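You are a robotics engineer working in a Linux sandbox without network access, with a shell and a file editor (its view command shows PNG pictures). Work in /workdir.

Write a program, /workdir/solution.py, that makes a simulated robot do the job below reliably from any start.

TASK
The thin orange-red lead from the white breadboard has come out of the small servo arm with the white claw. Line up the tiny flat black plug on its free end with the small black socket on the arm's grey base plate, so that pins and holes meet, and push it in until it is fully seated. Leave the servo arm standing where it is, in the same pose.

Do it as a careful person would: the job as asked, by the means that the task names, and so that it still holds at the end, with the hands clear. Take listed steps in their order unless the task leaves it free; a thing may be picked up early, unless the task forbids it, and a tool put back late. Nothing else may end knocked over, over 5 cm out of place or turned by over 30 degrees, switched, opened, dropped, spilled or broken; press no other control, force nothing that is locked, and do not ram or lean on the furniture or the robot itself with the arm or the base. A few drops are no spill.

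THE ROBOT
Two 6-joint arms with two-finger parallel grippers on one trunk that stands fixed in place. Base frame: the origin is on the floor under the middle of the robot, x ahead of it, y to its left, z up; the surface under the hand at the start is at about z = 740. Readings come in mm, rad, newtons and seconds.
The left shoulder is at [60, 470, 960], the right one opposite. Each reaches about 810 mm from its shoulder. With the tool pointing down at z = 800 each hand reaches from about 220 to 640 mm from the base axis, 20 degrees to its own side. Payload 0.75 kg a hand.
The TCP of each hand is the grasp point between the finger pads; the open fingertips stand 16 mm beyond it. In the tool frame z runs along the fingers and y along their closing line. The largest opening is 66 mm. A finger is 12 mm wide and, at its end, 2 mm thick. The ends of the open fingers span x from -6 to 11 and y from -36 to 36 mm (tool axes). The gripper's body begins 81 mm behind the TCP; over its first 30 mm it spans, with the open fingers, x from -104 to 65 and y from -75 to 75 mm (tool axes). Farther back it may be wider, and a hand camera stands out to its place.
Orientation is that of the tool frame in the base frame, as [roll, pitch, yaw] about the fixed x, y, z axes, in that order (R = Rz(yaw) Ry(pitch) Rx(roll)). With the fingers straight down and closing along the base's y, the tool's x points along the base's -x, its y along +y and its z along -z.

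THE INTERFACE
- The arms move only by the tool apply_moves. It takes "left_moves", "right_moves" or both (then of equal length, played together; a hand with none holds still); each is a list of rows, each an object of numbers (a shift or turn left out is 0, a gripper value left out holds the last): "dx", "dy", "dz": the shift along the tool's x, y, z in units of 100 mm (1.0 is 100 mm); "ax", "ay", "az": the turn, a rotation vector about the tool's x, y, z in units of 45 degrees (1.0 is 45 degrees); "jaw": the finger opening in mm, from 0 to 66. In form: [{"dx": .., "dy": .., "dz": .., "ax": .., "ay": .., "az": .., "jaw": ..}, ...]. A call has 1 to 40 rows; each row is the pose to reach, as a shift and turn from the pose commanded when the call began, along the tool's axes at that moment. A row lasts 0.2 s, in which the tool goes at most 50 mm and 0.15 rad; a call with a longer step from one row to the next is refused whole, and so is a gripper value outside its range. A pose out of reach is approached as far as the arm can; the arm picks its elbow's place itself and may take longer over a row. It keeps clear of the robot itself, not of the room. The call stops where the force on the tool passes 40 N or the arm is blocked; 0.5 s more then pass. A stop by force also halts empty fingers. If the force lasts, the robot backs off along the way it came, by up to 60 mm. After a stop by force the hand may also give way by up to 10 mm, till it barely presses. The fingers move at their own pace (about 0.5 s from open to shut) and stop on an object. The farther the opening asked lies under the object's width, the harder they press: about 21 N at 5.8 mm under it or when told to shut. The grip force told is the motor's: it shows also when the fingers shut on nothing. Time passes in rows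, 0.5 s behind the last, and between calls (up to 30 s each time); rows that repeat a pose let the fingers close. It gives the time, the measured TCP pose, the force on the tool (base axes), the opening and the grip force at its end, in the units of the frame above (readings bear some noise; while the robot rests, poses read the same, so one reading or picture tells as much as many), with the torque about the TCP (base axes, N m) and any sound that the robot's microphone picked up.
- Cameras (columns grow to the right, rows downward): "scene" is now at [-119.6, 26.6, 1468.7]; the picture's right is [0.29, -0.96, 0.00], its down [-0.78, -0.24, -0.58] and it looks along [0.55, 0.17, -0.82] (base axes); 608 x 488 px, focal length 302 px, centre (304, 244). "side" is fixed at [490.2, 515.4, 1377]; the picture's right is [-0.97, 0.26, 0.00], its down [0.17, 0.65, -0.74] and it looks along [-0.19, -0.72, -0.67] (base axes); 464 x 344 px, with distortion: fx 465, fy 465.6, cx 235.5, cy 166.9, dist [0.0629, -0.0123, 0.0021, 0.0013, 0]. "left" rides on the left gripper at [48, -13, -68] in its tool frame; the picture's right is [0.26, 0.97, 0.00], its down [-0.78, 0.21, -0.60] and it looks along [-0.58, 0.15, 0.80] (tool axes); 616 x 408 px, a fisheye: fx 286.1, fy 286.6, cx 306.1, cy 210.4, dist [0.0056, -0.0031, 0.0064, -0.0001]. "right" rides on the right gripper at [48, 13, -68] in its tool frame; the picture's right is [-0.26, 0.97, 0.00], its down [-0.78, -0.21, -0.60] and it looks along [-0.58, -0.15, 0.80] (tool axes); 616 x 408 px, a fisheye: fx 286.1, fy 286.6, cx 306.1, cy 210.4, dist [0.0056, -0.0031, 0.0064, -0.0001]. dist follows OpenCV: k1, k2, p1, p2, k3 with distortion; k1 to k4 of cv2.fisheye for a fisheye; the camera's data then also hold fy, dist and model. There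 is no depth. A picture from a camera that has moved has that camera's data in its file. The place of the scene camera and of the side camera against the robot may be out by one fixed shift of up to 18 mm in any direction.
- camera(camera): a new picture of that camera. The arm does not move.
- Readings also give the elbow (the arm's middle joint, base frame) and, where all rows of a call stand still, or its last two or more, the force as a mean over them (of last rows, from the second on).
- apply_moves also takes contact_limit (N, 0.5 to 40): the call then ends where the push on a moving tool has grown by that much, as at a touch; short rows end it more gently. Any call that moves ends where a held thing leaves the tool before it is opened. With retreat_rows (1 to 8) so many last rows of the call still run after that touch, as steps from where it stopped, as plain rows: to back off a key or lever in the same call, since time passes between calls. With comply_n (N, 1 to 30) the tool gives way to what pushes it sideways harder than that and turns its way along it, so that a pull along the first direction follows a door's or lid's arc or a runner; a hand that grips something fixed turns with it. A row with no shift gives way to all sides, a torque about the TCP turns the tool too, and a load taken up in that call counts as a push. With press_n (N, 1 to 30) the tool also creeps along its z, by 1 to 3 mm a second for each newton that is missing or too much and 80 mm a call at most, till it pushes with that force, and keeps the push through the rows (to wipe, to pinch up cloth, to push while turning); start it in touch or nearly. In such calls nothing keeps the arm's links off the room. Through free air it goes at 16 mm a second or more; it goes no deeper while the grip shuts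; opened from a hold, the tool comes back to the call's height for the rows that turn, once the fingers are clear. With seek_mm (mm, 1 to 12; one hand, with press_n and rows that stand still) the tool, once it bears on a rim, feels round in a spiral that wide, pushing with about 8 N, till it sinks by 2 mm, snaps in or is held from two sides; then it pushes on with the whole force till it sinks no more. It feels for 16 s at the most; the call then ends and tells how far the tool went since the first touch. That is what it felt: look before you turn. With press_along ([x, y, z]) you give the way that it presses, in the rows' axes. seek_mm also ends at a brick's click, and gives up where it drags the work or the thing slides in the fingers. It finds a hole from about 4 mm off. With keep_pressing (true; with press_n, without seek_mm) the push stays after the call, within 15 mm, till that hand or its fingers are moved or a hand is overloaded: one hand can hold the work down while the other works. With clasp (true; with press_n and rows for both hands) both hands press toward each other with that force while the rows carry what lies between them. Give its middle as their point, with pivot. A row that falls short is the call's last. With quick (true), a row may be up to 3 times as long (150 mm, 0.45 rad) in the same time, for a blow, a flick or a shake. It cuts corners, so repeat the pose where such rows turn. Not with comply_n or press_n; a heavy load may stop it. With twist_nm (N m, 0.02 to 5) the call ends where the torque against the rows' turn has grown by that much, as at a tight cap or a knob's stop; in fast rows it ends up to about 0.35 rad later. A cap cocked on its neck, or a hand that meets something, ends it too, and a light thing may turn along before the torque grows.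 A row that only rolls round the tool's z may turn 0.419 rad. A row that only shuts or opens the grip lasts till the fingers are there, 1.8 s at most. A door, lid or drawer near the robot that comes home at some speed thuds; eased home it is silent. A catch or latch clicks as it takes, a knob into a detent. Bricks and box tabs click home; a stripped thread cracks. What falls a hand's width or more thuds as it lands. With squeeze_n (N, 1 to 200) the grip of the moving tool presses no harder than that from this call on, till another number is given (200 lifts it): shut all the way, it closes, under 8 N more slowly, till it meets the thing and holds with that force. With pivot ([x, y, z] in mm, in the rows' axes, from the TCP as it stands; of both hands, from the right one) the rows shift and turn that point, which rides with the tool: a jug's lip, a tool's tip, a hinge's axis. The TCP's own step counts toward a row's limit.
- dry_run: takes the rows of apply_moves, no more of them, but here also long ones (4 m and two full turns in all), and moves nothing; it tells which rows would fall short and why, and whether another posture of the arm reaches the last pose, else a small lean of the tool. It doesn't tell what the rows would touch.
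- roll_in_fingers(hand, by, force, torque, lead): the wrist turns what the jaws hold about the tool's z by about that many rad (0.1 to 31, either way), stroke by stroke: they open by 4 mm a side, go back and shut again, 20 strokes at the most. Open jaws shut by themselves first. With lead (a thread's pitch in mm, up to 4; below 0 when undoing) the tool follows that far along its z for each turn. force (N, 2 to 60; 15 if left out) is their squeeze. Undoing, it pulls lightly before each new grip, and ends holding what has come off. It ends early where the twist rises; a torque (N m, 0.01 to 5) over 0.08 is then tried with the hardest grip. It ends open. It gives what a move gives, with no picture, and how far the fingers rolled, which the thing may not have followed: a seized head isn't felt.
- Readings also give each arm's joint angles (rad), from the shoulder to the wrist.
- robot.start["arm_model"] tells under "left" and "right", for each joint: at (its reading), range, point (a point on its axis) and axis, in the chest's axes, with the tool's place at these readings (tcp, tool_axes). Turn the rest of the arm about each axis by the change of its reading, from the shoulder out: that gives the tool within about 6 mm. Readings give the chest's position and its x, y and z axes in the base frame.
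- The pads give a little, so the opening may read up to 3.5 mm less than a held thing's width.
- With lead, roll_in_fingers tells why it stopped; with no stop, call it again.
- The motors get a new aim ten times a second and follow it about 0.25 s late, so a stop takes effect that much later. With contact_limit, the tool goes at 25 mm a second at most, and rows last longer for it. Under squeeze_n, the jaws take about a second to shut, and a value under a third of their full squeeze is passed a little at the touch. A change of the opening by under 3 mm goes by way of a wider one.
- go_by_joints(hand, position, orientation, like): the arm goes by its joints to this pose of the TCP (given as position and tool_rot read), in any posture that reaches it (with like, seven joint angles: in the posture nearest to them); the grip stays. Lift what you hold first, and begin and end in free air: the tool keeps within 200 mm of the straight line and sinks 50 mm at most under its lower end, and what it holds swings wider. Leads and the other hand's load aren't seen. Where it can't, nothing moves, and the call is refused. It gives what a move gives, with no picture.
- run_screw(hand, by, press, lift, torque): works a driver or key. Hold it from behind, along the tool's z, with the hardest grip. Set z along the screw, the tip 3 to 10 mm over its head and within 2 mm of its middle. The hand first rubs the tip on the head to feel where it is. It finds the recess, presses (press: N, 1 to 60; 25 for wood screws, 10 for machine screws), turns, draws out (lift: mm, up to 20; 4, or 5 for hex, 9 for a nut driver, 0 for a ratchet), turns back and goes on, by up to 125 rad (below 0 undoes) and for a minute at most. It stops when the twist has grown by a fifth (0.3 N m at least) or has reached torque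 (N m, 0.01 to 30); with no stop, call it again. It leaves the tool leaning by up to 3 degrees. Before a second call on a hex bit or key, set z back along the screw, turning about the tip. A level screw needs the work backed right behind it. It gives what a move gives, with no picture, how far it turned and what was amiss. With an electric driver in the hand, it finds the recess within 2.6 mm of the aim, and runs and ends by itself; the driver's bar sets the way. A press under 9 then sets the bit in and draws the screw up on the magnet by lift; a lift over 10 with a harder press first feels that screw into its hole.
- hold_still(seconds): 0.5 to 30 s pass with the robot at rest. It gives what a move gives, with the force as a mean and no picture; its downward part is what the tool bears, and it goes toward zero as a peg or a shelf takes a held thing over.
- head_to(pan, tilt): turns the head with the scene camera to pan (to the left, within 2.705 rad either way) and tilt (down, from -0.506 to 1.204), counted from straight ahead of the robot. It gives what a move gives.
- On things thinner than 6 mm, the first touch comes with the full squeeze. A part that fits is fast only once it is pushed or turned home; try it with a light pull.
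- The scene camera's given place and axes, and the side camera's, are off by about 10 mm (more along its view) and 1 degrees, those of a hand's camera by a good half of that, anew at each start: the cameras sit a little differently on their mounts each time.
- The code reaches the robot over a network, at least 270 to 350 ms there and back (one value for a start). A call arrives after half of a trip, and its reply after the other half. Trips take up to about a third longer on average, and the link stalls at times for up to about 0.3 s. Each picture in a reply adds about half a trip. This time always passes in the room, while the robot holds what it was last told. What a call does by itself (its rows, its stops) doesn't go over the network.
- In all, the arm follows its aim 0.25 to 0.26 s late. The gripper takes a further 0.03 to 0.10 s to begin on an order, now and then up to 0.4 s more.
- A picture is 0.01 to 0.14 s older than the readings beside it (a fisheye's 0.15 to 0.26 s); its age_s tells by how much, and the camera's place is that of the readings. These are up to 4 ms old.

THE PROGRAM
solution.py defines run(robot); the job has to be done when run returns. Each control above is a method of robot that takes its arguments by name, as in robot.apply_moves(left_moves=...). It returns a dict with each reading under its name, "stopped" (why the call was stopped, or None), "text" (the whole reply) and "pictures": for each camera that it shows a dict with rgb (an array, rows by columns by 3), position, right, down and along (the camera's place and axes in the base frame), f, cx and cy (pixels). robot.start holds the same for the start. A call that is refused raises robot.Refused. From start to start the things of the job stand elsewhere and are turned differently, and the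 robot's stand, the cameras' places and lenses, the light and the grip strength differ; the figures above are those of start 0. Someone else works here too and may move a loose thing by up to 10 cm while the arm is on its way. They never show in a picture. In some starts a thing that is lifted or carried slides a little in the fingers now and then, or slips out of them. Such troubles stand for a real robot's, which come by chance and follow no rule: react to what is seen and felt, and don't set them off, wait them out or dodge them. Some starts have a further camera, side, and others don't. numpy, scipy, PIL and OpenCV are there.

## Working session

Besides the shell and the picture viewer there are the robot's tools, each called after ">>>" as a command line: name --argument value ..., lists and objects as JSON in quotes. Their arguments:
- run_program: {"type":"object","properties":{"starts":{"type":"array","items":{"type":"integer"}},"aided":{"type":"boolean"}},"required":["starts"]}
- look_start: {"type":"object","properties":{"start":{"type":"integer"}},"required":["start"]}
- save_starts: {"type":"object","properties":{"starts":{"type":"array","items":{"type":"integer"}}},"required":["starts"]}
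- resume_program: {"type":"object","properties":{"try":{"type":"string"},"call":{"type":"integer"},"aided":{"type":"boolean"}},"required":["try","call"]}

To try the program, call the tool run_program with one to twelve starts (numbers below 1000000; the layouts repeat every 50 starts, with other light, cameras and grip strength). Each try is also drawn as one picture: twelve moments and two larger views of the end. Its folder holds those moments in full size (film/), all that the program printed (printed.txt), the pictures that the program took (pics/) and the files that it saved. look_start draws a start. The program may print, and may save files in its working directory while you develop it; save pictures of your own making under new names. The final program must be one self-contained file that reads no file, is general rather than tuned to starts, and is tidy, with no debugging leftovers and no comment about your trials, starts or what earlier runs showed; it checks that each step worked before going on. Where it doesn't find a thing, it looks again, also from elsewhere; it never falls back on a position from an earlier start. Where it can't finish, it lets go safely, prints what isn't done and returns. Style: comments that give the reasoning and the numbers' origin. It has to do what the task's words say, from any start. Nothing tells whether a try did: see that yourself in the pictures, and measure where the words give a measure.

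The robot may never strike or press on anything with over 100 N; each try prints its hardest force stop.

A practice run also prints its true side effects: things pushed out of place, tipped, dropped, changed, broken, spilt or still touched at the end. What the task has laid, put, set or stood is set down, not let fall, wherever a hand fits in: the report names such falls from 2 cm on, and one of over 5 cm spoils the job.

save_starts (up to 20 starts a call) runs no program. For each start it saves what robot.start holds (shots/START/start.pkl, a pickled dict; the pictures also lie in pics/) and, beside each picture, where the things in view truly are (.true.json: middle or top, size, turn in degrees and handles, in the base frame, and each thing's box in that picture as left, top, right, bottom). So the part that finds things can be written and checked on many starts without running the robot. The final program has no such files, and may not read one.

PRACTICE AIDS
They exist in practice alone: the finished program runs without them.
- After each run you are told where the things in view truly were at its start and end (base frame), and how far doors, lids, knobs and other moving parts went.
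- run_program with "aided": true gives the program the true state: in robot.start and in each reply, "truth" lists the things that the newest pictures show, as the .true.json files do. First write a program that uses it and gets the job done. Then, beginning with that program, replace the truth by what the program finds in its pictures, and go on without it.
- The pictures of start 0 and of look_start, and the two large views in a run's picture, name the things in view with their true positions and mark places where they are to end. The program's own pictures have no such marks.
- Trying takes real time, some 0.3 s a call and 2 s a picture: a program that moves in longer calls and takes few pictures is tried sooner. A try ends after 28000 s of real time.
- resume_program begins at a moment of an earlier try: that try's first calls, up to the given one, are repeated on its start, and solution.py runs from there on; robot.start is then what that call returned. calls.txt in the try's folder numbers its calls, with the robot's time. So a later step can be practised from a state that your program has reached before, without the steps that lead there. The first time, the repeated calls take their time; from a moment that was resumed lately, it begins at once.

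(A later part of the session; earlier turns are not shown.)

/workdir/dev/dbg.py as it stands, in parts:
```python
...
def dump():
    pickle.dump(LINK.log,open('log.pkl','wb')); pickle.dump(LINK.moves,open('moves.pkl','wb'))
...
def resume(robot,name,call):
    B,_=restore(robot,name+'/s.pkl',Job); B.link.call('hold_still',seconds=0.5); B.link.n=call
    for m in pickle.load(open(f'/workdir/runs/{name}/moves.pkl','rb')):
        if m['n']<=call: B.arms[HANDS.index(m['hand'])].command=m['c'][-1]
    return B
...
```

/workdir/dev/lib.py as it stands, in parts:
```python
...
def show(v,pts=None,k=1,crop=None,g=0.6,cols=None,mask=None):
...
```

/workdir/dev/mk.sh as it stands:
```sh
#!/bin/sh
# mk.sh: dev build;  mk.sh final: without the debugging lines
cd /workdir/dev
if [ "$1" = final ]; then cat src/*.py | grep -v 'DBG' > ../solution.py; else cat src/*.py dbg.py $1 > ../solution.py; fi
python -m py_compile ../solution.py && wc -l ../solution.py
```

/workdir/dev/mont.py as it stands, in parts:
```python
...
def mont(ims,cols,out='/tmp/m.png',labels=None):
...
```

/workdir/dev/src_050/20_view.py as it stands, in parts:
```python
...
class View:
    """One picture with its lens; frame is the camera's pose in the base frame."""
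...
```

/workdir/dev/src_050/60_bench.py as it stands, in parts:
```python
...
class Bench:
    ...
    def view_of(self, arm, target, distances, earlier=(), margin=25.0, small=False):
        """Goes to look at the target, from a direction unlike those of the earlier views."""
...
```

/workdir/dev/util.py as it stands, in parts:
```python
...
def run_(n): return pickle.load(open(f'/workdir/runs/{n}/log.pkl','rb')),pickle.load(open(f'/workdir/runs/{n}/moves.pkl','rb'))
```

```bash
cd /workdir/dev; cat > y10.py <<'E'
def run(robot):
    B=resume(robot,'051_start262',132); l,r=B.arms; B.link.snapped=True
    try:
        V=[]
        for tg in ([590,200,770],[590,200,770],[480,60,750],[370,-90,750]):
            V.append(B.view_of(l,np.array(tg,float),(220,250,300),V))
    except Failed as f: print(f)
    finally: dump()
E
./mk.sh y10.py
```

```text
1840 ../solution.py
```

>>> resume_program --try "051_start262" --call 132 --aided true

```text
start 262: the program ran to its end; ended at 334 s after 9 calls; force stops 0; side effects: none; picture: runs/052_start262/film.png
truly, at the start (base frame, mm): servo lead rig plug middle [411.0, 97.0, 746.0], turned -97.0 degrees; servo claw rig middle [369.0, -105.0, 765.0], turned 75.0 degrees; claw thumb middle [386.0, 34.0, 828.0], turned to 17.5 degrees (shut 0.0, open 35.0); claw finger middle [424.0, 24.0, 828.0], turned to 17.5 degrees (shut 0.0, open 35.0); claw boom middle [390.0, -63.0, 826.0], turned to -0.0 degrees (shut -25.0, open 50.0); claw turntable middle [372.0, -106.0, 815.0], turned to -0.0 degrees (shut -75.0, open 75.0); claw wrist middle [401.0, -10.0, 815.0], turned to 0.0 degrees (shut -75.0, open 75.0); knob board middle [522.0, 237.0, 760.0], turned -52.0 degrees; crocodile clip middle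 [550.0, 312.0, 800.0], turned -142.0 degrees; claw wire middle [566.0, 294.0, 798.0]; roll wire middle [553.0, 316.0, 793.0]; pan wire middle [555.0, 315.0, 794.0]; crocodile clip middle [609.0, 238.0, 793.0], turned -142.0 degrees; tilt wire middle [599.0, 280.0, 801.0]; servo lead middle [586.0, 191.0, 758.0]; weight disc middle [599.0, 313.0, 768.0], turned -102.0 degrees
truly, at the end (base frame, mm): servo lead rig plug middle [335.0, -150.0, 762.0], turned 73.0 degrees; servo claw rig middle [369.0, -105.0, 765.0], turned 75.0 degrees; claw turntable middle [372.0, -106.0, 815.0], turned to -0.0 degrees (shut -75.0, open 75.0); claw boom middle [390.0, -62.0, 826.0], turned to -0.2 degrees (shut -25.0, open 50.0); claw wrist middle [401.0, -10.0, 814.0], turned to 0.1 degrees (shut -75.0, open 75.0); claw thumb middle [386.0, 34.0, 828.0], turned to 17.5 degrees (shut 0.0, open 35.0); claw finger middle [424.0, 24.0, 828.0], turned to 17.5 degrees (shut 0.0, open 35.0); servo lead middle [480.0, 47.0, 790.0]; stripboard middle [475.0, -645.0, 748.0], turned -84.0 degrees; claw knob middle [481.0, 173.0, 769.0], turned to -0.0 degrees (shut -150.0, open 150.0); tilt knob middle [473.0, 204.0, 769.0], turned to -50.0 degrees (shut -150.0, open 150.0); pliers middle [557.0, -666.0, 748.0], turned -94.0 degrees; knob board middle [489.0, 216.0, 760.0], turned -76.0 degrees; roll knob middle [465.0, 234.0, 769.0], turned to -0.0 degrees (shut -150.0, open 150.0); test cube middle [650.0, -385.0, 748.0], turned -78.0 degrees; pan knob middle [457.0, 265.0, 769.0], turned to -0.0 degrees (shut -150.0, open 150.0)
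truly, parts that move: claw thumb turns from 0 (shut) to 35 (open) degrees: 17.5 at the start, 17.5 to 17.5 on the way, 17.5 at the end; claw finger turns from 0 (shut) to 35 (open) degrees: 17.5 at the start, 17.5 to 17.5 on the way, 17.5 at the end; claw boom turns from -25 (shut) to 50 (open) degrees: -0 at the start, -0.2 to -0 on the way, -0.2 at the end; claw turntable turns from -75 (shut) to 75 (open) degrees: -0 at the start, -0 to -0 on the way, -0 at the end; claw wrist turns from -75 (shut) to 75 (open) degrees: 0 at the start, 0 to 0.1 on the way, 0.1 at the end; tilt knob turns from -150 (shut) to 150 (open) degrees: -50 at the start, -50 to -50 on the way, -50 at the end; claw knob turns from -150 (shut) to 150 (open) degrees: -0 at the start, -0 to -0 on the way, -0 at the end; roll knob turns from -150 (shut) to 150 (open) degrees: -0 at the start, -0 to -0 on the way, -0 at the end
```

```bash
cd /workdir/dev; python - <<'E'
from lib import *
L,M=run_('052_start262'); mont([show(View(e['pic']),g=0.8) for e in L],2,'/tmp/a.png')
E
```

```text
(no output)
```

View /tmp/a.png

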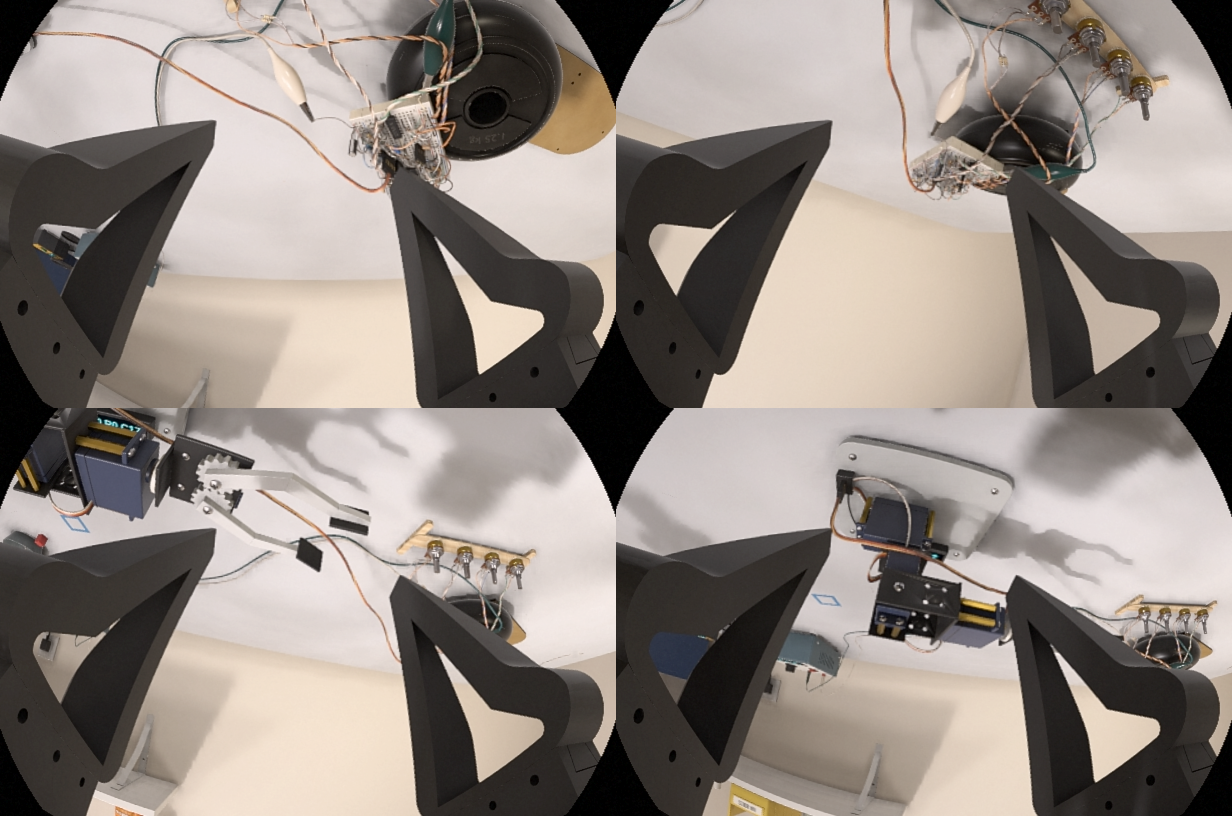

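```bash
cd /workdir/dev; ./mk.sh
```

```text
1832 ../solution.py
```

>>> run_program --starts '[301,302,304,306,308,309,310,311,314,317,318,319]' --aided true

```text
start 301: the program ran to its end; ended at 723 s after 316 calls; force stops 0; side effects: none; picture: runs/053_start301/film.png
truly, at the start (base frame, mm): servo lead rig plug middle [390.0, 66.0, 746.0], turned -50.0 degrees; servo claw rig middle [406.0, -114.0, 765.0], turned -22.0 degrees; claw boom middle [446.0, -140.0, 826.0], turned to -0.0 degrees (shut -25.0, open 50.0); claw turntable middle [405.0, -117.0, 815.0], turned to -0.0 degrees (shut -75.0, open 75.0); claw wrist middle [497.0, -157.0, 815.0], turned to 0.0 degrees (shut -75.0, open 75.0); claw finger middle [528.0, -183.0, 828.0], turned to 17.5 degrees (shut 0.0, open 35.0); claw thumb middle [542.0, -147.0, 828.0], turned to 17.5 degrees (shut 0.0, open 35.0); roll knob middle [544.0, 244.0, 769.0], turned to -0.0 degrees (shut -150.0, open 150.0); pan knob middle [524.0, 269.0, 769.0], turned to 0.0 degrees (shut -150.0, open 150.0); servo lead middle [572.0, 186.0, 763.0]; tilt knob middle [563.0, 219.0, 769.0], turned to -50.0 degrees (shut -150.0, open 150.0); claw knob middle [583.0, 194.0, 769.0], turned to 0.0 degrees (shut -150.0, open 150.0); knob board middle [572.0, 237.0, 760.0], turned -52.0 degrees; crocodile clip middle [600.0, 312.0, 800.0], turned -142.0 degrees; claw wire middle [616.0, 294.0, 798.0]; roll wire middle [603.0, 316.0, 793.0]
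truly, at the end (base frame, mm): servo lead rig plug middle [365.0, -75.0, 762.0], turned -15.0 degrees; servo claw rig middle [406.0, -114.0, 765.0], turned -22.0 degrees; stripboard middle [525.0, -645.0, 748.0], turned -84.0 degrees; crocodile clip middle [583.0, 291.0, 800.0], turned -155.0 degrees; roll wire middle [587.0, 294.0, 793.0]; pan wire middle [589.0, 293.0, 794.0]; claw wire middle [595.0, 270.0, 798.0]; claw finger middle [528.0, -183.0, 828.0], turned to 17.5 degrees (shut 0.0, open 35.0); claw boom middle [446.0, -140.0, 826.0], turned to -0.1 degrees (shut -25.0, open 50.0); claw wrist middle [497.0, -156.0, 815.0], turned to 0.1 degrees (shut -75.0, open 75.0); pliers middle [607.0, -666.0, 748.0], turned -94.0 degrees; knob board middle [540.0, 224.0, 760.0], turned -64.0 degrees; tilt wire middle [624.0, 249.0, 801.0]; weight disc middle [649.0, 313.0, 768.0], turned -102.0 degrees; claw turntable middle [405.0, -117.0, 815.0], turned to 0.0 degrees (shut -75.0, open 75.0); claw thumb middle [542.0, -147.0, 828.0], turned to 17.5 degrees (shut 0.0, open 35.0)
truly, parts that move: claw boom turns from -25 (shut) to 50 (open) degrees: -0 at the start, -0.1 to -0 on the way, -0.1 at the end; claw turntable turns from -75 (shut) to 75 (open) degrees: -0 at the start, -0 to -0 on the way, 0 at the end; claw wrist turns from -75 (shut) to 75 (open) degrees: 0 at the start, 0 to 0.1 on the way, 0.1 at the end; claw finger turns from 0 (shut) to 35 (open) degrees: 17.5 at the start, 17.5 to 17.5 on the way, 17.5 at the end; claw thumb turns from 0 (shut) to 35 (open) degrees: 17.5 at the start, 17.5 to 17.5 on the way, 17.5 at the end; roll knob turns from -150 (shut) to 150 (open) degrees: -0 at the start, -0 to -0 on the way, 0 at the end; pan knob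 turns from -150 (shut) to 150 (open) degrees: 0 at the start, 0 to 0 on the way, 0 at the end; tilt knob turns from -150 (shut) to 150 (open) degrees: -50 at the start, -50 to -50 on the way, -50 at the end
stored s.pkl 31
[41] [393.8  64.8 745.1] yaw -50 tilt 2 46 grip 3.5 left w12 lean 41 open 20
slack 11.51
[67] the fingers are 2.2 mm apart, not on the plug as planned @sight_held<new<plug_in<attempt
[94] [369.6  69.6 745.2] yaw -45 tilt 18 46 grip 4.0 right w3 lean 22 open 11
aim [-0. -1.  0.] 1.02
lead 1.0 1.0
dragged 2.79 left [-12.5  52. ] 0.0
[130] [350.2 128.5 745.6] yaw -60 tilt 7 46 grip 5.1 left w3 lean 45 open 22
aim [0. 0. 0.] 1.0
lead 0.6 1.0
dragged 2.92 left [-23.  -15.1] -0.0
[166] [327.7 114.7 745.6] yaw -62 tilt 13 46 grip 4.9 left w3 lean 42 open 14
approach [-2.8  1.8 -0.5] [-0.2 -0.   0.2] 0.0
[174] the plug is not where it was seen @pick<attempt<run<run
[191] [331.7  96.8 745.2] yaw -50 tilt 26 46 grip 6.5 left w3 lean -29 open 14
aim [-1.  0. -0.] 1.0
lead 0.6 1.0
dragged 2.95 left [17.3 96.5] -0.0
[228] [340.8 201.6 745.1] yaw -59 tilt 26 46 grip 6.2 left w3 lean -28 open 14
aim [-1.  0.  0.] 1.0
lead 0.6 1.0
dragged 3.06 left [ 19.2 -58.8] -25.0
[265] [347.  160.7 745.3] yaw -85 tilt 26 46 grip 6.9 left w3 lean -29 open 14
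slack 11.38
  [295] ['heard: snap']
ins 0 1 0 [-0.4  0.4  0.8 -0.   0.   0.1] 2.2
END 316 722.9 TRUE [365.0, -75.0, 762.0] inrig [-52.6  20.8  22. ] yaw -15.0 tilt 0

start 302: the program ran to its end; ended at 351 s after 247 calls; force stops 0; side effects: none; picture: runs/053_start302/film.png
truly, at the start (base frame, mm): servo lead rig plug middle [413.0, 40.0, 746.0], turned -84.0 degrees; servo claw rig middle [391.0, -72.0, 765.0], turned -109.0 degrees; claw boom middle [367.0, -113.0, 826.0], turned to -0.0 degrees (shut -25.0, open 50.0); claw thumb middle [365.0, -210.0, 828.0], turned to 17.5 degrees (shut 0.0, open 35.0); claw wrist middle [353.0, -165.0, 815.0], turned to 0.0 degrees (shut -75.0, open 75.0); claw finger middle [328.0, -197.0, 828.0], turned to 17.5 degrees (shut 0.0, open 35.0); claw turntable middle [388.0, -71.0, 815.0], turned to -0.0 degrees (shut -75.0, open 75.0); pan knob middle [524.0, 219.0, 769.0], turned to 0.0 degrees (shut -150.0, open 150.0); roll knob middle [544.0, 194.0, 769.0], turned to -0.0 degrees (shut -150.0, open 150.0); tilt knob middle [563.0, 169.0, 769.0], turned to -50.0 degrees (shut -150.0, open 150.0); claw knob middle [583.0, 144.0, 769.0], turned to 0.0 degrees (shut -150.0, open 150.0); knob board middle [572.0, 187.0, 760.0], turned -52.0 degrees; servo lead middle [607.0, 139.0, 759.0]; crocodile clip middle [600.0, 262.0, 800.0], turned -142.0 degrees; claw wire middle [616.0, 244.0, 798.0]; roll wire middle [603.0, 266.0, 793.0]
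truly, at the end (base frame, mm): servo lead rig plug middle [428.0, -30.0, 762.0], turned -110.0 degrees; servo claw rig middle [391.0, -72.0, 765.0], turned -109.0 degrees; claw thumb middle [364.0, -210.0, 827.0], turned to 17.5 degrees (shut 0.0, open 35.0); claw finger middle [327.0, -197.0, 827.0], turned to 17.5 degrees (shut 0.0, open 35.0); claw wrist middle [353.0, -165.0, 814.0], turned to 0.2 degrees (shut -75.0, open 75.0); crocodile clip middle [600.0, 262.0, 800.0], turned -142.0 degrees; stripboard middle [525.0, -695.0, 748.0], turned -84.0 degrees; roll wire middle [603.0, 266.0, 793.0]; pan wire middle [605.0, 265.0, 794.0]; pan knob middle [524.0, 219.0, 769.0], turned to 0.0 degrees (shut -150.0, open 150.0); claw boom middle [367.0, -113.0, 826.0], turned to -0.4 degrees (shut -25.0, open 50.0); roll knob middle [544.0, 194.0, 769.0], turned to -0.0 degrees (shut -150.0, open 150.0); test cube middle [700.0, -435.0, 748.0], turned -78.0 degrees; pliers middle [607.0, -716.0, 748.0], turned -94.0 degrees; weight disc middle [649.0, 263.0, 768.0], turned -102.0 degrees; tilt wire middle [649.0, 230.0, 801.0]
truly, parts that move: claw boom turns from -25 (shut) to 50 (open) degrees: -0 at the start, -0.4 to -0 on the way, -0.4 at the end; claw thumb turns from 0 (shut) to 35 (open) degrees: 17.5 at the start, 17.5 to 17.5 on the way, 17.5 at the end; claw wrist turns from -75 (shut) to 75 (open) degrees: 0 at the start, 0 to 0.2 on the way, 0.2 at the end; claw finger turns from 0 (shut) to 35 (open) degrees: 17.5 at the start, 17.5 to 17.5 on the way, 17.5 at the end; claw turntable turns from -75 (shut) to 75 (open) degrees: -0 at the start, -0 to -0 on the way, -0 at the end; pan knob turns from -150 (shut) to 150 (open) degrees: 0 at the start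, 0 to 0 on the way, 0 at the end; roll knob turns from -150 (shut) to 150 (open) degrees: -0 at the start, -0 to -0 on the way, -0 at the end; tilt knob turns from -150 (shut) to 150 (open) degrees: -50 at the start, -50 to -50 on the way, -50 at the end
stored s.pkl 30
[40] [411.9  37.7 745.7] yaw -85 tilt 1 44 grip 0.8 left w12 lean 45 open 28
  [226] ['heard: snap']
ins 5 -1 0 [ 4.9  0.1 -2.1  0.   0.1 -0. ] 11.5
END 247 350.9 TRUE [428.0, -30.0, 762.0] inrig [-51.8  21.3  22. ] yaw -110.0 tilt 0

start 304: the program ran to its end; ended at 170 s after 94 calls; force stops 0; side effects: none; picture: runs/053_start304/film.png
truly, at the start (base frame, mm): servo lead rig plug middle [376.0, 93.0, 746.0], turned 7.0 degrees; servo claw rig middle [445.0, -194.0, 765.0], turned -107.0 degrees; claw boom middle [423.0, -236.0, 826.0], turned to -0.0 degrees (shut -25.0, open 50.0); claw turntable middle [442.0, -193.0, 815.0], turned to -0.0 degrees (shut -75.0, open 75.0); claw finger middle [386.0, -321.0, 828.0], turned to 17.5 degrees (shut 0.0, open 35.0); claw wrist middle [410.0, -288.0, 815.0], turned to 0.0 degrees (shut -75.0, open 75.0); claw thumb middle [424.0, -333.0, 828.0], turned to 17.5 degrees (shut 0.0, open 35.0); pan knob middle [524.0, 219.0, 769.0], turned to 0.0 degrees (shut -150.0, open 150.0); servo lead middle [557.0, 159.0, 758.0]; knob board middle [572.0, 187.0, 760.0], turned -52.0 degrees; crocodile clip middle [600.0, 262.0, 800.0], turned -142.0 degrees; claw wire middle [616.0, 244.0, 798.0]; roll wire middle [603.0, 266.0, 793.0]; pan wire middle [605.0, 265.0, 794.0]; crocodile clip middle [659.0, 188.0, 793.0], turned -142.0 degrees; tilt wire middle [649.0, 230.0, 801.0]
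truly, at the end (base frame, mm): servo lead rig plug middle [480.0, -150.0, 762.0], turned -113.0 degrees; servo claw rig middle [445.0, -194.0, 765.0], turned -107.0 degrees; claw thumb middle [424.0, -333.0, 828.0], turned to 17.5 degrees (shut 0.0, open 35.0); claw finger middle [386.0, -321.0, 828.0], turned to 17.5 degrees (shut 0.0, open 35.0); claw wrist middle [410.0, -288.0, 815.0], turned to 0.0 degrees (shut -75.0, open 75.0); claw boom middle [423.0, -236.0, 826.0], turned to -0.1 degrees (shut -25.0, open 50.0); claw turntable middle [442.0, -193.0, 815.0], turned to 0.0 degrees (shut -75.0, open 75.0); stripboard middle [525.0, -695.0, 748.0], turned -84.0 degrees; crocodile clip middle [600.0, 262.0, 800.0], turned -142.0 degrees; pan wire middle [605.0, 265.0, 794.0]; pliers middle [607.0, -716.0, 748.0], turned -94.0 degrees; test cube middle [700.0, -435.0, 748.0], turned -78.0 degrees; weight disc middle [649.0, 263.0, 768.0], turned -102.0 degrees; breadboard middle [684.0, 271.0, 806.0], turned -142.0 degrees; fibreboard base plate middle [682.0, 350.0, 742.0], turned -113.0 degrees; tilt knob middle [563.0, 169.0, 769.0], turned to -50.0 degrees (shut -150.0, open 150.0)
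truly, parts that move: claw boom turns from -25 (shut) to 50 (open) degrees: -0 at the start, -0.1 to -0 on the way, -0.1 at the end; claw turntable turns from -75 (shut) to 75 (open) degrees: -0 at the start, -0 to -0 on the way, 0 at the end; claw finger turns from 0 (shut) to 35 (open) degrees: 17.5 at the start, 17.5 to 17.5 on the way, 17.5 at the end; claw wrist turns from -75 (shut) to 75 (open) degrees: 0 at the start, 0 to 0 on the way, 0 at the end; claw thumb turns from 0 (shut) to 35 (open) degrees: 17.5 at the start, 17.5 to 17.5 on the way, 17.5 at the end; pan knob turns from -150 (shut) to 150 (open) degrees: 0 at the start, 0 to 0 on the way, -0 at the end; roll knob turns from -150 (shut) to 150 (open) degrees: -0 at the start, -0 to -0 on the way, -0 at the end; tilt knob turns from -150 (shut) to 150 (open) degrees: -50 at the start, -50 to -50 on the way, -50 at the end
stored s.pkl 29
[39] [374.4  95.2 746.9] yaw 7 tilt 4 46 grip 2.2 right w3 lean 48 open 11
slack 6.73
  [74] ['heard: snap']
ins 0 -1 0 [-0.4  0.1  0.1 -0.1  0.2  0. ] 2.3
END 94 170.0 TRUE [480.0, -150.0, 762.0] inrig [-52.3  20.6  22. ] yaw -113.0 tilt 0

start 306: the program ran to its end; ended at 192 s after 90 calls; force stops 0; side effects: none; picture: runs/053_start306/film.png
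truly, at the start (base frame, mm): servo lead rig plug middle [341.0, 33.0, 746.0], turned 133.0 degrees; servo claw rig middle [475.0, -115.0, 765.0], turned -103.0 degrees; claw finger middle [424.0, -246.0, 828.0], turned to 17.5 degrees (shut 0.0, open 35.0); claw thumb middle [463.0, -255.0, 828.0], turned to 17.5 degrees (shut 0.0, open 35.0); claw wrist middle [446.0, -211.0, 815.0], turned to 0.0 degrees (shut -75.0, open 75.0); claw boom middle [455.0, -158.0, 826.0], turned to -0.0 degrees (shut -25.0, open 50.0); claw turntable middle [471.0, -114.0, 815.0], turned to -0.0 degrees (shut -75.0, open 75.0); pan knob middle [524.0, 219.0, 769.0], turned to 0.0 degrees (shut -150.0, open 150.0); servo lead middle [554.0, 120.0, 766.0]; knob board middle [572.0, 187.0, 760.0], turned -52.0 degrees; crocodile clip middle [600.0, 262.0, 800.0], turned -142.0 degrees; roll wire middle [603.0, 266.0, 793.0]; claw wire middle [616.0, 244.0, 798.0]; pan wire middle [605.0, 265.0, 794.0]; tilt wire middle [649.0, 230.0, 801.0]; crocodile clip middle [659.0, 188.0, 793.0], turned -142.0 degrees
truly, at the end (base frame, mm): servo lead rig plug middle [507.0, -69.0, 762.0], turned -109.0 degrees; servo claw rig middle [475.0, -115.0, 765.0], turned -103.0 degrees; claw finger middle [424.0, -246.0, 828.0], turned to 17.5 degrees (shut 0.0, open 35.0); claw thumb middle [463.0, -254.0, 828.0], turned to 17.5 degrees (shut 0.0, open 35.0); claw wrist middle [446.0, -211.0, 815.0], turned to 0.0 degrees (shut -75.0, open 75.0); crocodile clip middle [600.0, 262.0, 800.0], turned -142.0 degrees; claw boom middle [455.0, -158.0, 826.0], turned to -0.1 degrees (shut -25.0, open 50.0); roll wire middle [603.0, 266.0, 793.0]; pan wire middle [605.0, 265.0, 794.0]; stripboard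 middle [525.0, -695.0, 748.0], turned -84.0 degrees; claw wire middle [616.0, 244.0, 798.0]; timer chip middle [663.0, 259.0, 804.0], turned -142.0 degrees; test cube middle [700.0, -435.0, 748.0], turned -78.0 degrees; pliers middle [607.0, -716.0, 748.0], turned -94.0 degrees; weight disc middle [649.0, 263.0, 768.0], turned -102.0 degrees; claw turntable middle [471.0, -114.0, 815.0], turned to -0.0 degrees (shut -75.0, open 75.0)
truly, parts that move: claw finger turns from 0 (shut) to 35 (open) degrees: 17.5 at the start, 17.5 to 17.5 on the way, 17.5 at the end; claw thumb turns from 0 (shut) to 35 (open) degrees: 17.5 at the start, 17.5 to 17.5 on the way, 17.5 at the end; claw wrist turns from -75 (shut) to 75 (open) degrees: 0 at the start, 0 to 0 on the way, 0 at the end; claw boom turns from -25 (shut) to 50 (open) degrees: -0 at the start, -0.1 to -0 on the way, -0.1 at the end; claw turntable turns from -75 (shut) to 75 (open) degrees: -0 at the start, -0 to -0 on the way, -0 at the end; pan knob turns from -150 (shut) to 150 (open) degrees: 0 at the start, 0 to 0 on the way, 0 at the end; claw knob turns from -150 (shut) to 150 (open) degrees: 0 at the start, 0 to 0 on the way, -0 at the end; tilt knob turns from -150 (shut) to 150 (open) degrees: -50 at the start, -50 to -50 on the way, -50 at the end
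stored s.pkl 29
[39] [335.5  32.6 745.4] yaw 133 tilt 2 46 grip 3.6 left w3 lean 49 open 11
  [69] ['heard: snap']
ins 0 2 0 [-0.3 -1.2  0.2 -0.  -0.   0.1] 2.1
END 90 191.6 TRUE [507.0, -69.0, 762.0] inrig [-52.   20.8  22. ] yaw -109.0 tilt 0

start 308: the program ran to its end; ended at 188 s after 93 calls; force stops 0; side effects: none; picture: runs/053_start308/film.png
truly, at the start (base frame, mm): servo lead rig plug middle [435.0, 144.0, 746.0], turned 71.0 degrees; servo claw rig middle [448.0, -88.0, 765.0], turned -63.0 degrees; claw turntable middle [445.0, -90.0, 815.0], turned to -0.0 degrees (shut -75.0, open 75.0); claw boom middle [461.0, -134.0, 826.0], turned to -0.0 degrees (shut -25.0, open 50.0); claw wrist middle [488.0, -180.0, 815.0], turned to 0.0 degrees (shut -75.0, open 75.0); claw finger middle [493.0, -221.0, 828.0], turned to 17.5 degrees (shut 0.0, open 35.0); crocodile clip middle [600.0, 312.0, 800.0], turned -142.0 degrees; claw thumb middle [528.0, -203.0, 828.0], turned to 17.5 degrees (shut 0.0, open 35.0); knob board middle [572.0, 237.0, 760.0], turned -52.0 degrees; roll wire middle [603.0, 316.0, 793.0]; claw wire middle [616.0, 294.0, 798.0]; pan wire middle [605.0, 315.0, 794.0]; tilt wire middle [649.0, 280.0, 801.0]; servo lead middle [612.0, 183.0, 759.0]; crocodile clip middle [659.0, 238.0, 793.0], turned -142.0 degrees; weight disc middle [649.0, 313.0, 768.0], turned -102.0 degrees
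truly, at the end (base frame, mm): servo lead rig plug middle [443.0, -32.0, 762.0], turned -63.0 degrees; servo claw rig middle [448.0, -88.0, 765.0], turned -63.0 degrees; claw finger middle [493.0, -221.0, 828.0], turned to 17.5 degrees (shut 0.0, open 35.0); crocodile clip middle [600.0, 312.0, 800.0], turned -142.0 degrees; stripboard middle [525.0, -645.0, 748.0], turned -84.0 degrees; pan wire middle [605.0, 315.0, 794.0]; claw thumb middle [528.0, -203.0, 828.0], turned to 17.5 degrees (shut 0.0, open 35.0); claw wrist middle [488.0, -180.0, 815.0], turned to 0.0 degrees (shut -75.0, open 75.0); pliers middle [607.0, -666.0, 748.0], turned -94.0 degrees; weight disc middle [649.0, 313.0, 768.0], turned -102.0 degrees; knob board middle [572.0, 237.0, 760.0], turned -52.0 degrees; claw boom middle [461.0, -134.0, 826.0], turned to -0.1 degrees (shut -25.0, open 50.0); breadboard middle [684.0, 321.0, 806.0], turned -142.0 degrees; fibreboard base plate middle [682.0, 401.0, 742.0], turned -113.0 degrees; crocodile clip middle [658.0, 238.0, 793.0], turned -142.0 degrees; test cube middle [700.0, -385.0, 748.0], turned -78.0 degrees
truly, parts that move: claw turntable turns from -75 (shut) to 75 (open) degrees: -0 at the start, -0 to -0 on the way, -0 at the end; claw boom turns from -25 (shut) to 50 (open) degrees: -0 at the start, -0.1 to -0 on the way, -0.1 at the end; claw wrist turns from -75 (shut) to 75 (open) degrees: 0 at the start, 0 to 0 on the way, 0 at the end; claw finger turns from 0 (shut) to 35 (open) degrees: 17.5 at the start, 17.5 to 17.5 on the way, 17.5 at the end; claw thumb turns from 0 (shut) to 35 (open) degrees: 17.5 at the start, 17.5 to 17.5 on the way, 17.5 at the end; roll knob turns from -150 (shut) to 150 (open) degrees: -0 at the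 start, -0 to -0 on the way, -0 at the end; claw knob turns from -150 (shut) to 150 (open) degrees: 0 at the start, 0 to 0 on the way, 0 at the end; tilt knob turns from -150 (shut) to 150 (open) degrees: -50 at the start, -50 to -50 on the way, -50 at the end
stored s.pkl 31
[41] [436.1 147.3 745.5] yaw 73 tilt 1 44 grip 0.7 left w12 lean -23 open 20
slack 8.12
  [72] ['heard: snap']
ins 0 1 0 [-0.3 -0.1  0.7 -0.1  0.   0.1] 11.2
END 93 188.3 TRUE [443.0, -32.0, 762.0] inrig [-52.2  21.   22. ] yaw -63.0 tilt 0

start 309: the program ran to its end; ended at 185 s after 89 calls; force stops 0; side effects: none; picture: runs/053_start309/film.png
truly, at the start (base frame, mm): servo lead rig plug middle [397.0, -14.0, 746.0], turned -20.0 degrees; servo claw rig middle [523.0, -168.0, 765.0], turned -73.0 degrees; claw finger middle [545.0, -306.0, 828.0], turned to 17.5 degrees (shut 0.0, open 35.0); claw boom middle [528.0, -215.0, 826.0], turned to -0.0 degrees (shut -25.0, open 50.0); claw wrist middle [547.0, -265.0, 815.0], turned to 0.0 degrees (shut -75.0, open 75.0); claw thumb middle [583.0, -295.0, 828.0], turned to 17.5 degrees (shut 0.0, open 35.0); claw turntable middle [520.0, -169.0, 815.0], turned to -0.0 degrees (shut -75.0, open 75.0); servo lead middle [584.0, 120.0, 766.0]; pan knob middle [574.0, 219.0, 769.0], turned to 0.0 degrees (shut -150.0, open 150.0)
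truly, at the end (base frame, mm): servo lead rig plug middle [527.0, -112.0, 762.0], turned -80.0 degrees; servo claw rig middle [523.0, -168.0, 765.0], turned -73.0 degrees; claw finger middle [546.0, -307.0, 828.0], turned to 17.5 degrees (shut 0.0, open 35.0); claw thumb middle [583.0, -295.0, 828.0], turned to 17.5 degrees (shut 0.0, open 35.0); claw wrist middle [547.0, -266.0, 815.0], turned to 0.0 degrees (shut -75.0, open 75.0); claw boom middle [528.0, -216.0, 826.0], turned to -0.1 degrees (shut -25.0, open 50.0); claw turntable middle [520.0, -169.0, 815.0], turned to -0.0 degrees (shut -75.0, open 75.0); stripboard middle [575.0, -695.0, 748.0], turned -84.0 degrees; pan knob middle [574.0, 219.0, 769.0], turned to 0.0 degrees (shut -150.0, open 150.0); crocodile clip middle [650.0, 262.0, 800.0], turned -142.0 degrees; roll wire middle [653.0, 266.0, 793.0]; pan wire middle [655.0, 265.0, 794.0]; claw wire middle [666.0, 244.0, 798.0]; roll knob middle [594.0, 194.0, 769.0], turned to 0.0 degrees (shut -150.0, open 150.0); pliers middle [657.0, -716.0, 748.0], turned -94.0 degrees; weight disc middle [699.0, 263.0, 768.0], turned -102.0 degrees
truly, parts that move: claw finger turns from 0 (shut) to 35 (open) degrees: 17.5 at the start, 17.5 to 17.5 on the way, 17.5 at the end; claw boom turns from -25 (shut) to 50 (open) degrees: -0 at the start, -0.1 to -0 on the way, -0.1 at the end; claw wrist turns from -75 (shut) to 75 (open) degrees: 0 at the start, 0 to 0 on the way, 0 at the end; claw thumb turns from 0 (shut) to 35 (open) degrees: 17.5 at the start, 17.5 to 17.5 on the way, 17.5 at the end; claw turntable turns from -75 (shut) to 75 (open) degrees: -0 at the start, -0 to -0 on the way, -0 at the end; pan knob turns from -150 (shut) to 150 (open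) degrees: 0 at the start, 0 to 0 on the way, 0 at the end; claw knob turns from -150 (shut) to 150 (open) degrees: 0 at the start, 0 to 0 on the way, 0 at the end; tilt knob turns from -150 (shut) to 150 (open) degrees: -50 at the start, -50 to -50 on the way, -50 at the end
stored s.pkl 29
[40] [393.6 -12.6 746.2] yaw -19 tilt 2 46 grip 2.8 right w3 lean 48 open 14
  [69] ['heard: snap']
ins 0 1 0 [ 0.3  0.1 -0.1 -0.1  0.  -0.1] 2.2
END 89 184.5 TRUE [527.0, -112.0, 762.0] inrig [-52.4  20.2  22. ] yaw -80.0 tilt 0

start 310: the program ran to its end; ended at 214 s after 102 calls; force stops 0; side effects: none; picture: runs/053_start310/film.png
truly, at the start (base frame, mm): servo lead rig plug middle [408.0, 172.0, 746.0], turned 26.0 degrees; servo claw rig middle [441.0, -59.0, 765.0], turned -17.0 degrees; claw turntable middle [440.0, -63.0, 815.0], turned to -0.0 degrees (shut -75.0, open 75.0); claw boom middle [483.0, -81.0, 826.0], turned to -0.0 degrees (shut -25.0, open 50.0); claw wrist middle [535.0, -94.0, 815.0], turned to 0.0 degrees (shut -75.0, open 75.0); claw finger middle [568.0, -118.0, 828.0], turned to 17.5 degrees (shut 0.0, open 35.0); claw thumb middle [580.0, -80.0, 828.0], turned to 17.5 degrees (shut 0.0, open 35.0); pan knob middle [524.0, 269.0, 769.0], turned to 0.0 degrees (shut -150.0, open 150.0); crocodile clip middle [600.0, 312.0, 800.0], turned -142.0 degrees; roll wire middle [603.0, 316.0, 793.0]; pan wire middle [605.0, 315.0, 794.0]; claw wire middle [616.0, 294.0, 798.0]; knob board middle [572.0, 237.0, 760.0], turned -52.0 degrees; servo lead middle [572.0, 193.0, 765.0]; tilt wire middle [649.0, 280.0, 801.0]; crocodile clip middle [659.0, 238.0, 793.0], turned -142.0 degrees
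truly, at the end (base frame, mm): servo lead rig plug middle [397.0, -24.0, 762.0], turned -19.0 degrees; servo claw rig middle [441.0, -59.0, 765.0], turned -17.0 degrees; stripboard middle [525.0, -645.0, 748.0], turned -84.0 degrees; pan knob middle [512.0, 265.0, 769.0], turned to -0.0 degrees (shut -150.0, open 150.0); crocodile clip middle [593.0, 298.0, 800.0], turned -151.0 degrees; roll wire middle [596.0, 300.0, 793.0]; pan wire middle [598.0, 299.0, 794.0]; claw wire middle [606.0, 277.0, 798.0]; roll knob middle [528.0, 237.0, 769.0], turned to -0.0 degrees (shut -150.0, open 150.0); pliers middle [607.0, -666.0, 748.0], turned -94.0 degrees; tilt wire middle [636.0, 258.0, 802.0]; knob board middle [555.0, 227.0, 760.0], turned -59.0 degrees; weight disc middle [649.0, 313.0, 768.0], turned -102.0 degrees; breadboard middle [677.0, 292.0, 806.0], turned -151.0 degrees; fibreboard base plate middle [682.0, 400.0, 742.0], turned -113.0 degrees; test cube middle [700.0, -385.0, 748.0], turned -78.0 degrees
truly, parts that move: claw turntable turns from -75 (shut) to 75 (open) degrees: -0 at the start, -0 to -0 on the way, 0 at the end; claw boom turns from -25 (shut) to 50 (open) degrees: -0 at the start, -0.2 to -0 on the way, -0.2 at the end; claw wrist turns from -75 (shut) to 75 (open) degrees: 0 at the start, 0 to 0.1 on the way, 0.1 at the end; claw finger turns from 0 (shut) to 35 (open) degrees: 17.5 at the start, 17.5 to 17.5 on the way, 17.5 at the end; claw thumb turns from 0 (shut) to 35 (open) degrees: 17.5 at the start, 17.5 to 17.5 on the way, 17.5 at the end; pan knob turns from -150 (shut) to 150 (open) degrees: 0 at the start, 0 to 0 on the way, -0 at the end; claw knob turns from -150 (shut) to 150 (open) degrees: 0 at the start, 0 to 0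 on the way, 0 at the end; tilt knob turns from -150 (shut) to 150 (open) degrees: -50 at the start, -50 to -50 on the way, -50 at the end
stored s.pkl 30
[40] [408.2 172.6 745.6] yaw 27 tilt 1 46 grip 2.8 left w12 lean 33 open 20
slack 11.97
  [81] ['heard: snap']
ins 2.5 -0.7 0 [ 2.5  0.7 -1.2  0.3  0.2 -0.1] 11.4
END 102 213.7 TRUE [397.0, -24.0, 762.0] inrig [-52.3  20.6  22. ] yaw -19.0 tilt 0

start 311: the program ran to its end; ended at 180 s after 91 calls; force stops 0; side effects: none; picture: runs/053_start311/film.png
truly, at the start (base frame, mm): servo lead rig plug middle [419.0, 208.0, 746.0], turned 49.0 degrees; servo claw rig middle [465.0, -59.0, 765.0], turned 40.0 degrees; claw turntable middle [467.0, -62.0, 815.0], turned to -0.0 degrees (shut -75.0, open 75.0); claw boom middle [507.0, -37.0, 826.0], turned to -0.0 degrees (shut -25.0, open 50.0); claw wrist middle [546.0, 0.0, 815.0], turned to 0.0 degrees (shut -75.0, open 75.0); claw thumb middle [559.0, 45.0, 828.0], turned to 17.5 degrees (shut 0.0, open 35.0); claw finger middle [584.0, 14.0, 828.0], turned to 17.5 degrees (shut 0.0, open 35.0); pan knob middle [524.0, 269.0, 769.0], turned to 0.0 degrees (shut -150.0, open 150.0); roll knob middle [544.0, 244.0, 769.0], turned to -0.0 degrees (shut -150.0, open 150.0); tilt knob middle [563.0, 219.0, 769.0], turned to -50.0 degrees (shut -150.0, open 150.0); crocodile clip middle [600.0, 312.0, 800.0], turned -142.0 degrees; knob board middle [572.0, 237.0, 760.0], turned -52.0 degrees; roll wire middle [603.0, 316.0, 793.0]; pan wire middle [605.0, 315.0, 794.0]; claw knob middle [583.0, 194.0, 769.0], turned to 0.0 degrees (shut -150.0, open 150.0); claw wire middle [616.0, 294.0, 798.0]
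truly, at the end (base frame, mm): servo lead rig plug middle [412.0, -76.0, 762.0], turned 39.0 degrees; servo claw rig middle [465.0, -59.0, 765.0], turned 40.0 degrees; crocodile clip middle [600.0, 312.0, 800.0], turned -144.0 degrees; pan wire middle [605.0, 314.0, 794.0]; stripboard middle [525.0, -645.0, 748.0], turned -84.0 degrees; weight disc middle [649.0, 313.0, 768.0], turned -102.0 degrees; tilt knob middle [563.0, 219.0, 769.0], turned to -50.0 degrees (shut -150.0, open 150.0); pliers middle [607.0, -666.0, 748.0], turned -94.0 degrees; knob board middle [572.0, 237.0, 760.0], turned -52.0 degrees; breadboard middle [684.0, 318.0, 806.0], turned -144.0 degrees; fibreboard base plate middle [682.0, 400.0, 742.0], turned -113.0 degrees; claw knob middle [583.0, 194.0, 769.0], turned to -0.0 degrees (shut -150.0, open 150.0); crocodile clip middle [655.0, 236.0, 793.0], turned -144.0 degrees; test cube middle [700.0, -385.0, 748.0], turned -78.0 degrees; screw dish middle [730.0, -460.0, 753.0], turned -90.0 degrees
truly, parts that move: claw turntable turns from -75 (shut) to 75 (open) degrees: -0 at the start, -0 to -0 on the way, 0 at the end; claw boom turns from -25 (shut) to 50 (open) degrees: -0 at the start, -0.1 to -0 on the way, -0.1 at the end; claw wrist turns from -75 (shut) to 75 (open) degrees: 0 at the start, 0 to 0 on the way, 0 at the end; claw thumb turns from 0 (shut) to 35 (open) degrees: 17.5 at the start, 17.5 to 17.5 on the way, 17.5 at the end; claw finger turns from 0 (shut) to 35 (open) degrees: 17.5 at the start, 17.5 to 17.5 on the way, 17.5 at the end; pan knob turns from -150 (shut) to 150 (open) degrees: 0 at the start, 0 to 0 on the way, -0 at the end; roll knob turns from -150 (shut) to 150 (open) degrees: -0 at the start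, -0 to -0 on the way, -0 at the end; tilt knob turns from -150 (shut) to 150 (open) degrees: -50 at the start, -50 to -50 on the way, -50 at the end
stored s.pkl 30
[40] [416.9 208.4 747. ] yaw 50 tilt 0 46 grip 2.5 left w3 lean -27 open 17
slack 11.89
  [69] ['heard: snap']
ins 0 2 0 [ 0.6 -0.   3.2 -0.1 -0.1  0.2] 2.2
END 91 179.6 TRUE [412.0, -76.0, 762.0] inrig [-51.5  21.   22. ] yaw 39.0 tilt 0

start 314: the program ran to its end; ended at 236 s after 145 calls; force stops 0; side effects: none; picture: runs/053_start314/film.png
truly, at the start (base frame, mm): servo lead rig plug middle [416.0, 80.0, 746.0], turned -91.0 degrees; servo claw rig middle [396.0, -113.0, 765.0], turned -87.0 degrees; claw boom middle [389.0, -160.0, 826.0], turned to -0.0 degrees (shut -25.0, open 50.0); claw turntable middle [392.0, -113.0, 815.0], turned to -0.0 degrees (shut -75.0, open 75.0); claw wrist middle [394.0, -213.0, 815.0], turned to 0.0 degrees (shut -75.0, open 75.0); claw finger middle [383.0, -252.0, 828.0], turned to 17.5 degrees (shut 0.0, open 35.0); claw thumb middle [422.0, -251.0, 828.0], turned to 17.5 degrees (shut 0.0, open 35.0); pan knob middle [524.0, 269.0, 769.0], turned to 0.0 degrees (shut -150.0, open 150.0); roll knob middle [544.0, 244.0, 769.0], turned to -0.0 degrees (shut -150.0, open 150.0); tilt knob middle [563.0, 219.0, 769.0], turned to -50.0 degrees (shut -150.0, open 150.0); claw knob middle [583.0, 194.0, 769.0], turned to 0.0 degrees (shut -150.0, open 150.0); knob board middle [572.0, 237.0, 760.0], turned -52.0 degrees; crocodile clip middle [600.0, 312.0, 800.0], turned -142.0 degrees; claw wire middle [616.0, 294.0, 798.0]; servo lead middle [610.0, 184.0, 758.0]; roll wire middle [603.0, 316.0, 793.0]
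truly, at the end (base frame, mm): servo lead rig plug middle [415.0, -60.0, 762.0], turned -87.0 degrees; servo claw rig middle [396.0, -113.0, 765.0], turned -88.0 degrees; claw finger middle [382.0, -253.0, 828.0], turned to 17.5 degrees (shut 0.0, open 35.0); claw thumb middle [422.0, -251.0, 828.0], turned to 17.5 degrees (shut 0.0, open 35.0); claw wrist middle [394.0, -213.0, 814.0], turned to 0.1 degrees (shut -75.0, open 75.0); crocodile clip middle [600.0, 312.0, 800.0], turned -142.0 degrees; pan wire middle [605.0, 315.0, 794.0]; stripboard middle [525.0, -645.0, 748.0], turned -84.0 degrees; claw boom middle [389.0, -160.0, 826.0], turned to -0.3 degrees (shut -25.0, open 50.0); pliers middle [607.0, -665.0, 748.0], turned -94.0 degrees; weight disc middle [648.0, 313.0, 768.0], turned -102.0 degrees; knob board middle [572.0, 237.0, 760.0], turned -52.0 degrees; breadboard middle [684.0, 321.0, 806.0], turned -142.0 degrees; fibreboard base plate middle [682.0, 401.0, 742.0], turned -113.0 degrees; claw turntable middle [393.0, -113.0, 815.0], turned to -0.0 degrees (shut -75.0, open 75.0); crocodile clip middle [658.0, 238.0, 793.0], turned -142.0 degrees
truly, parts that move: claw boom turns from -25 (shut) to 50 (open) degrees: -0 at the start, -0.3 to -0 on the way, -0.3 at the end; claw turntable turns from -75 (shut) to 75 (open) degrees: -0 at the start, -0 to -0 on the way, -0 at the end; claw wrist turns from -75 (shut) to 75 (open) degrees: 0 at the start, 0 to 0.1 on the way, 0.1 at the end; claw finger turns from 0 (shut) to 35 (open) degrees: 17.5 at the start, 17.5 to 17.5 on the way, 17.5 at the end; claw thumb turns from 0 (shut) to 35 (open) degrees: 17.5 at the start, 17.5 to 17.5 on the way, 17.5 at the end; pan knob turns from -150 (shut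) to 150 (open) degrees: 0 at the start, 0 to 0 on the way, 0 at the end; roll knob turns from -150 (shut) to 150 (open) degrees: -0 at the start, -0 to -0 on the way, -0 at the end; tilt knob turns from -150 (shut) to 150 (open) degrees: -50 at the start, -50 to -50 on the way, -50 at the end
stored s.pkl 30
[40] [405.7  81.  746.2] yaw -89 tilt 1 27 grip 0.5 left w12 lean 31 open 20
slack 11.28
  [124] ['heard: snap']
ins 2.5 -1 5 [ 1.8 -0.3 -1.   0.  -4.6 -0.3] 11.4
END 145 235.9 TRUE [415.0, -60.0, 762.0] inrig [-52.3  20.8  22. ] yaw -87.0 tilt 0

start 317: the program ran to its end; ended at 210 s after 95 calls; force stops 1, the hardest at 40 N; side effects: none; picture: runs/053_start317/film.png
truly, at the start (base frame, mm): servo lead rig plug middle [347.0, -22.0, 746.0], turned -37.0 degrees; servo claw rig middle [447.0, -98.0, 765.0], turned -148.0 degrees; claw thumb middle [339.0, -188.0, 828.0], turned to 17.5 degrees (shut 0.0, open 35.0); claw finger middle [319.0, -154.0, 828.0], turned to 17.5 degrees (shut 0.0, open 35.0); claw wrist middle [358.0, -145.0, 815.0], turned to 0.0 degrees (shut -75.0, open 75.0); claw boom middle [402.0, -115.0, 826.0], turned to -0.0 degrees (shut -25.0, open 50.0); claw turntable middle [445.0, -95.0, 815.0], turned to -0.0 degrees (shut -75.0, open 75.0); servo lead middle [536.0, 118.0, 766.0]; pan knob middle [524.0, 219.0, 769.0], turned to 0.0 degrees (shut -150.0, open 150.0); roll knob middle [544.0, 194.0, 769.0], turned to -0.0 degrees (shut -150.0, open 150.0); tilt knob middle [563.0, 169.0, 769.0], turned to -50.0 degrees (shut -150.0, open 150.0); knob board middle [572.0, 187.0, 760.0], turned -52.0 degrees; crocodile clip middle [600.0, 262.0, 800.0], turned -142.0 degrees; claw wire middle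 [616.0, 244.0, 798.0]; roll wire middle [603.0, 266.0, 793.0]; pan wire middle [605.0, 265.0, 794.0]
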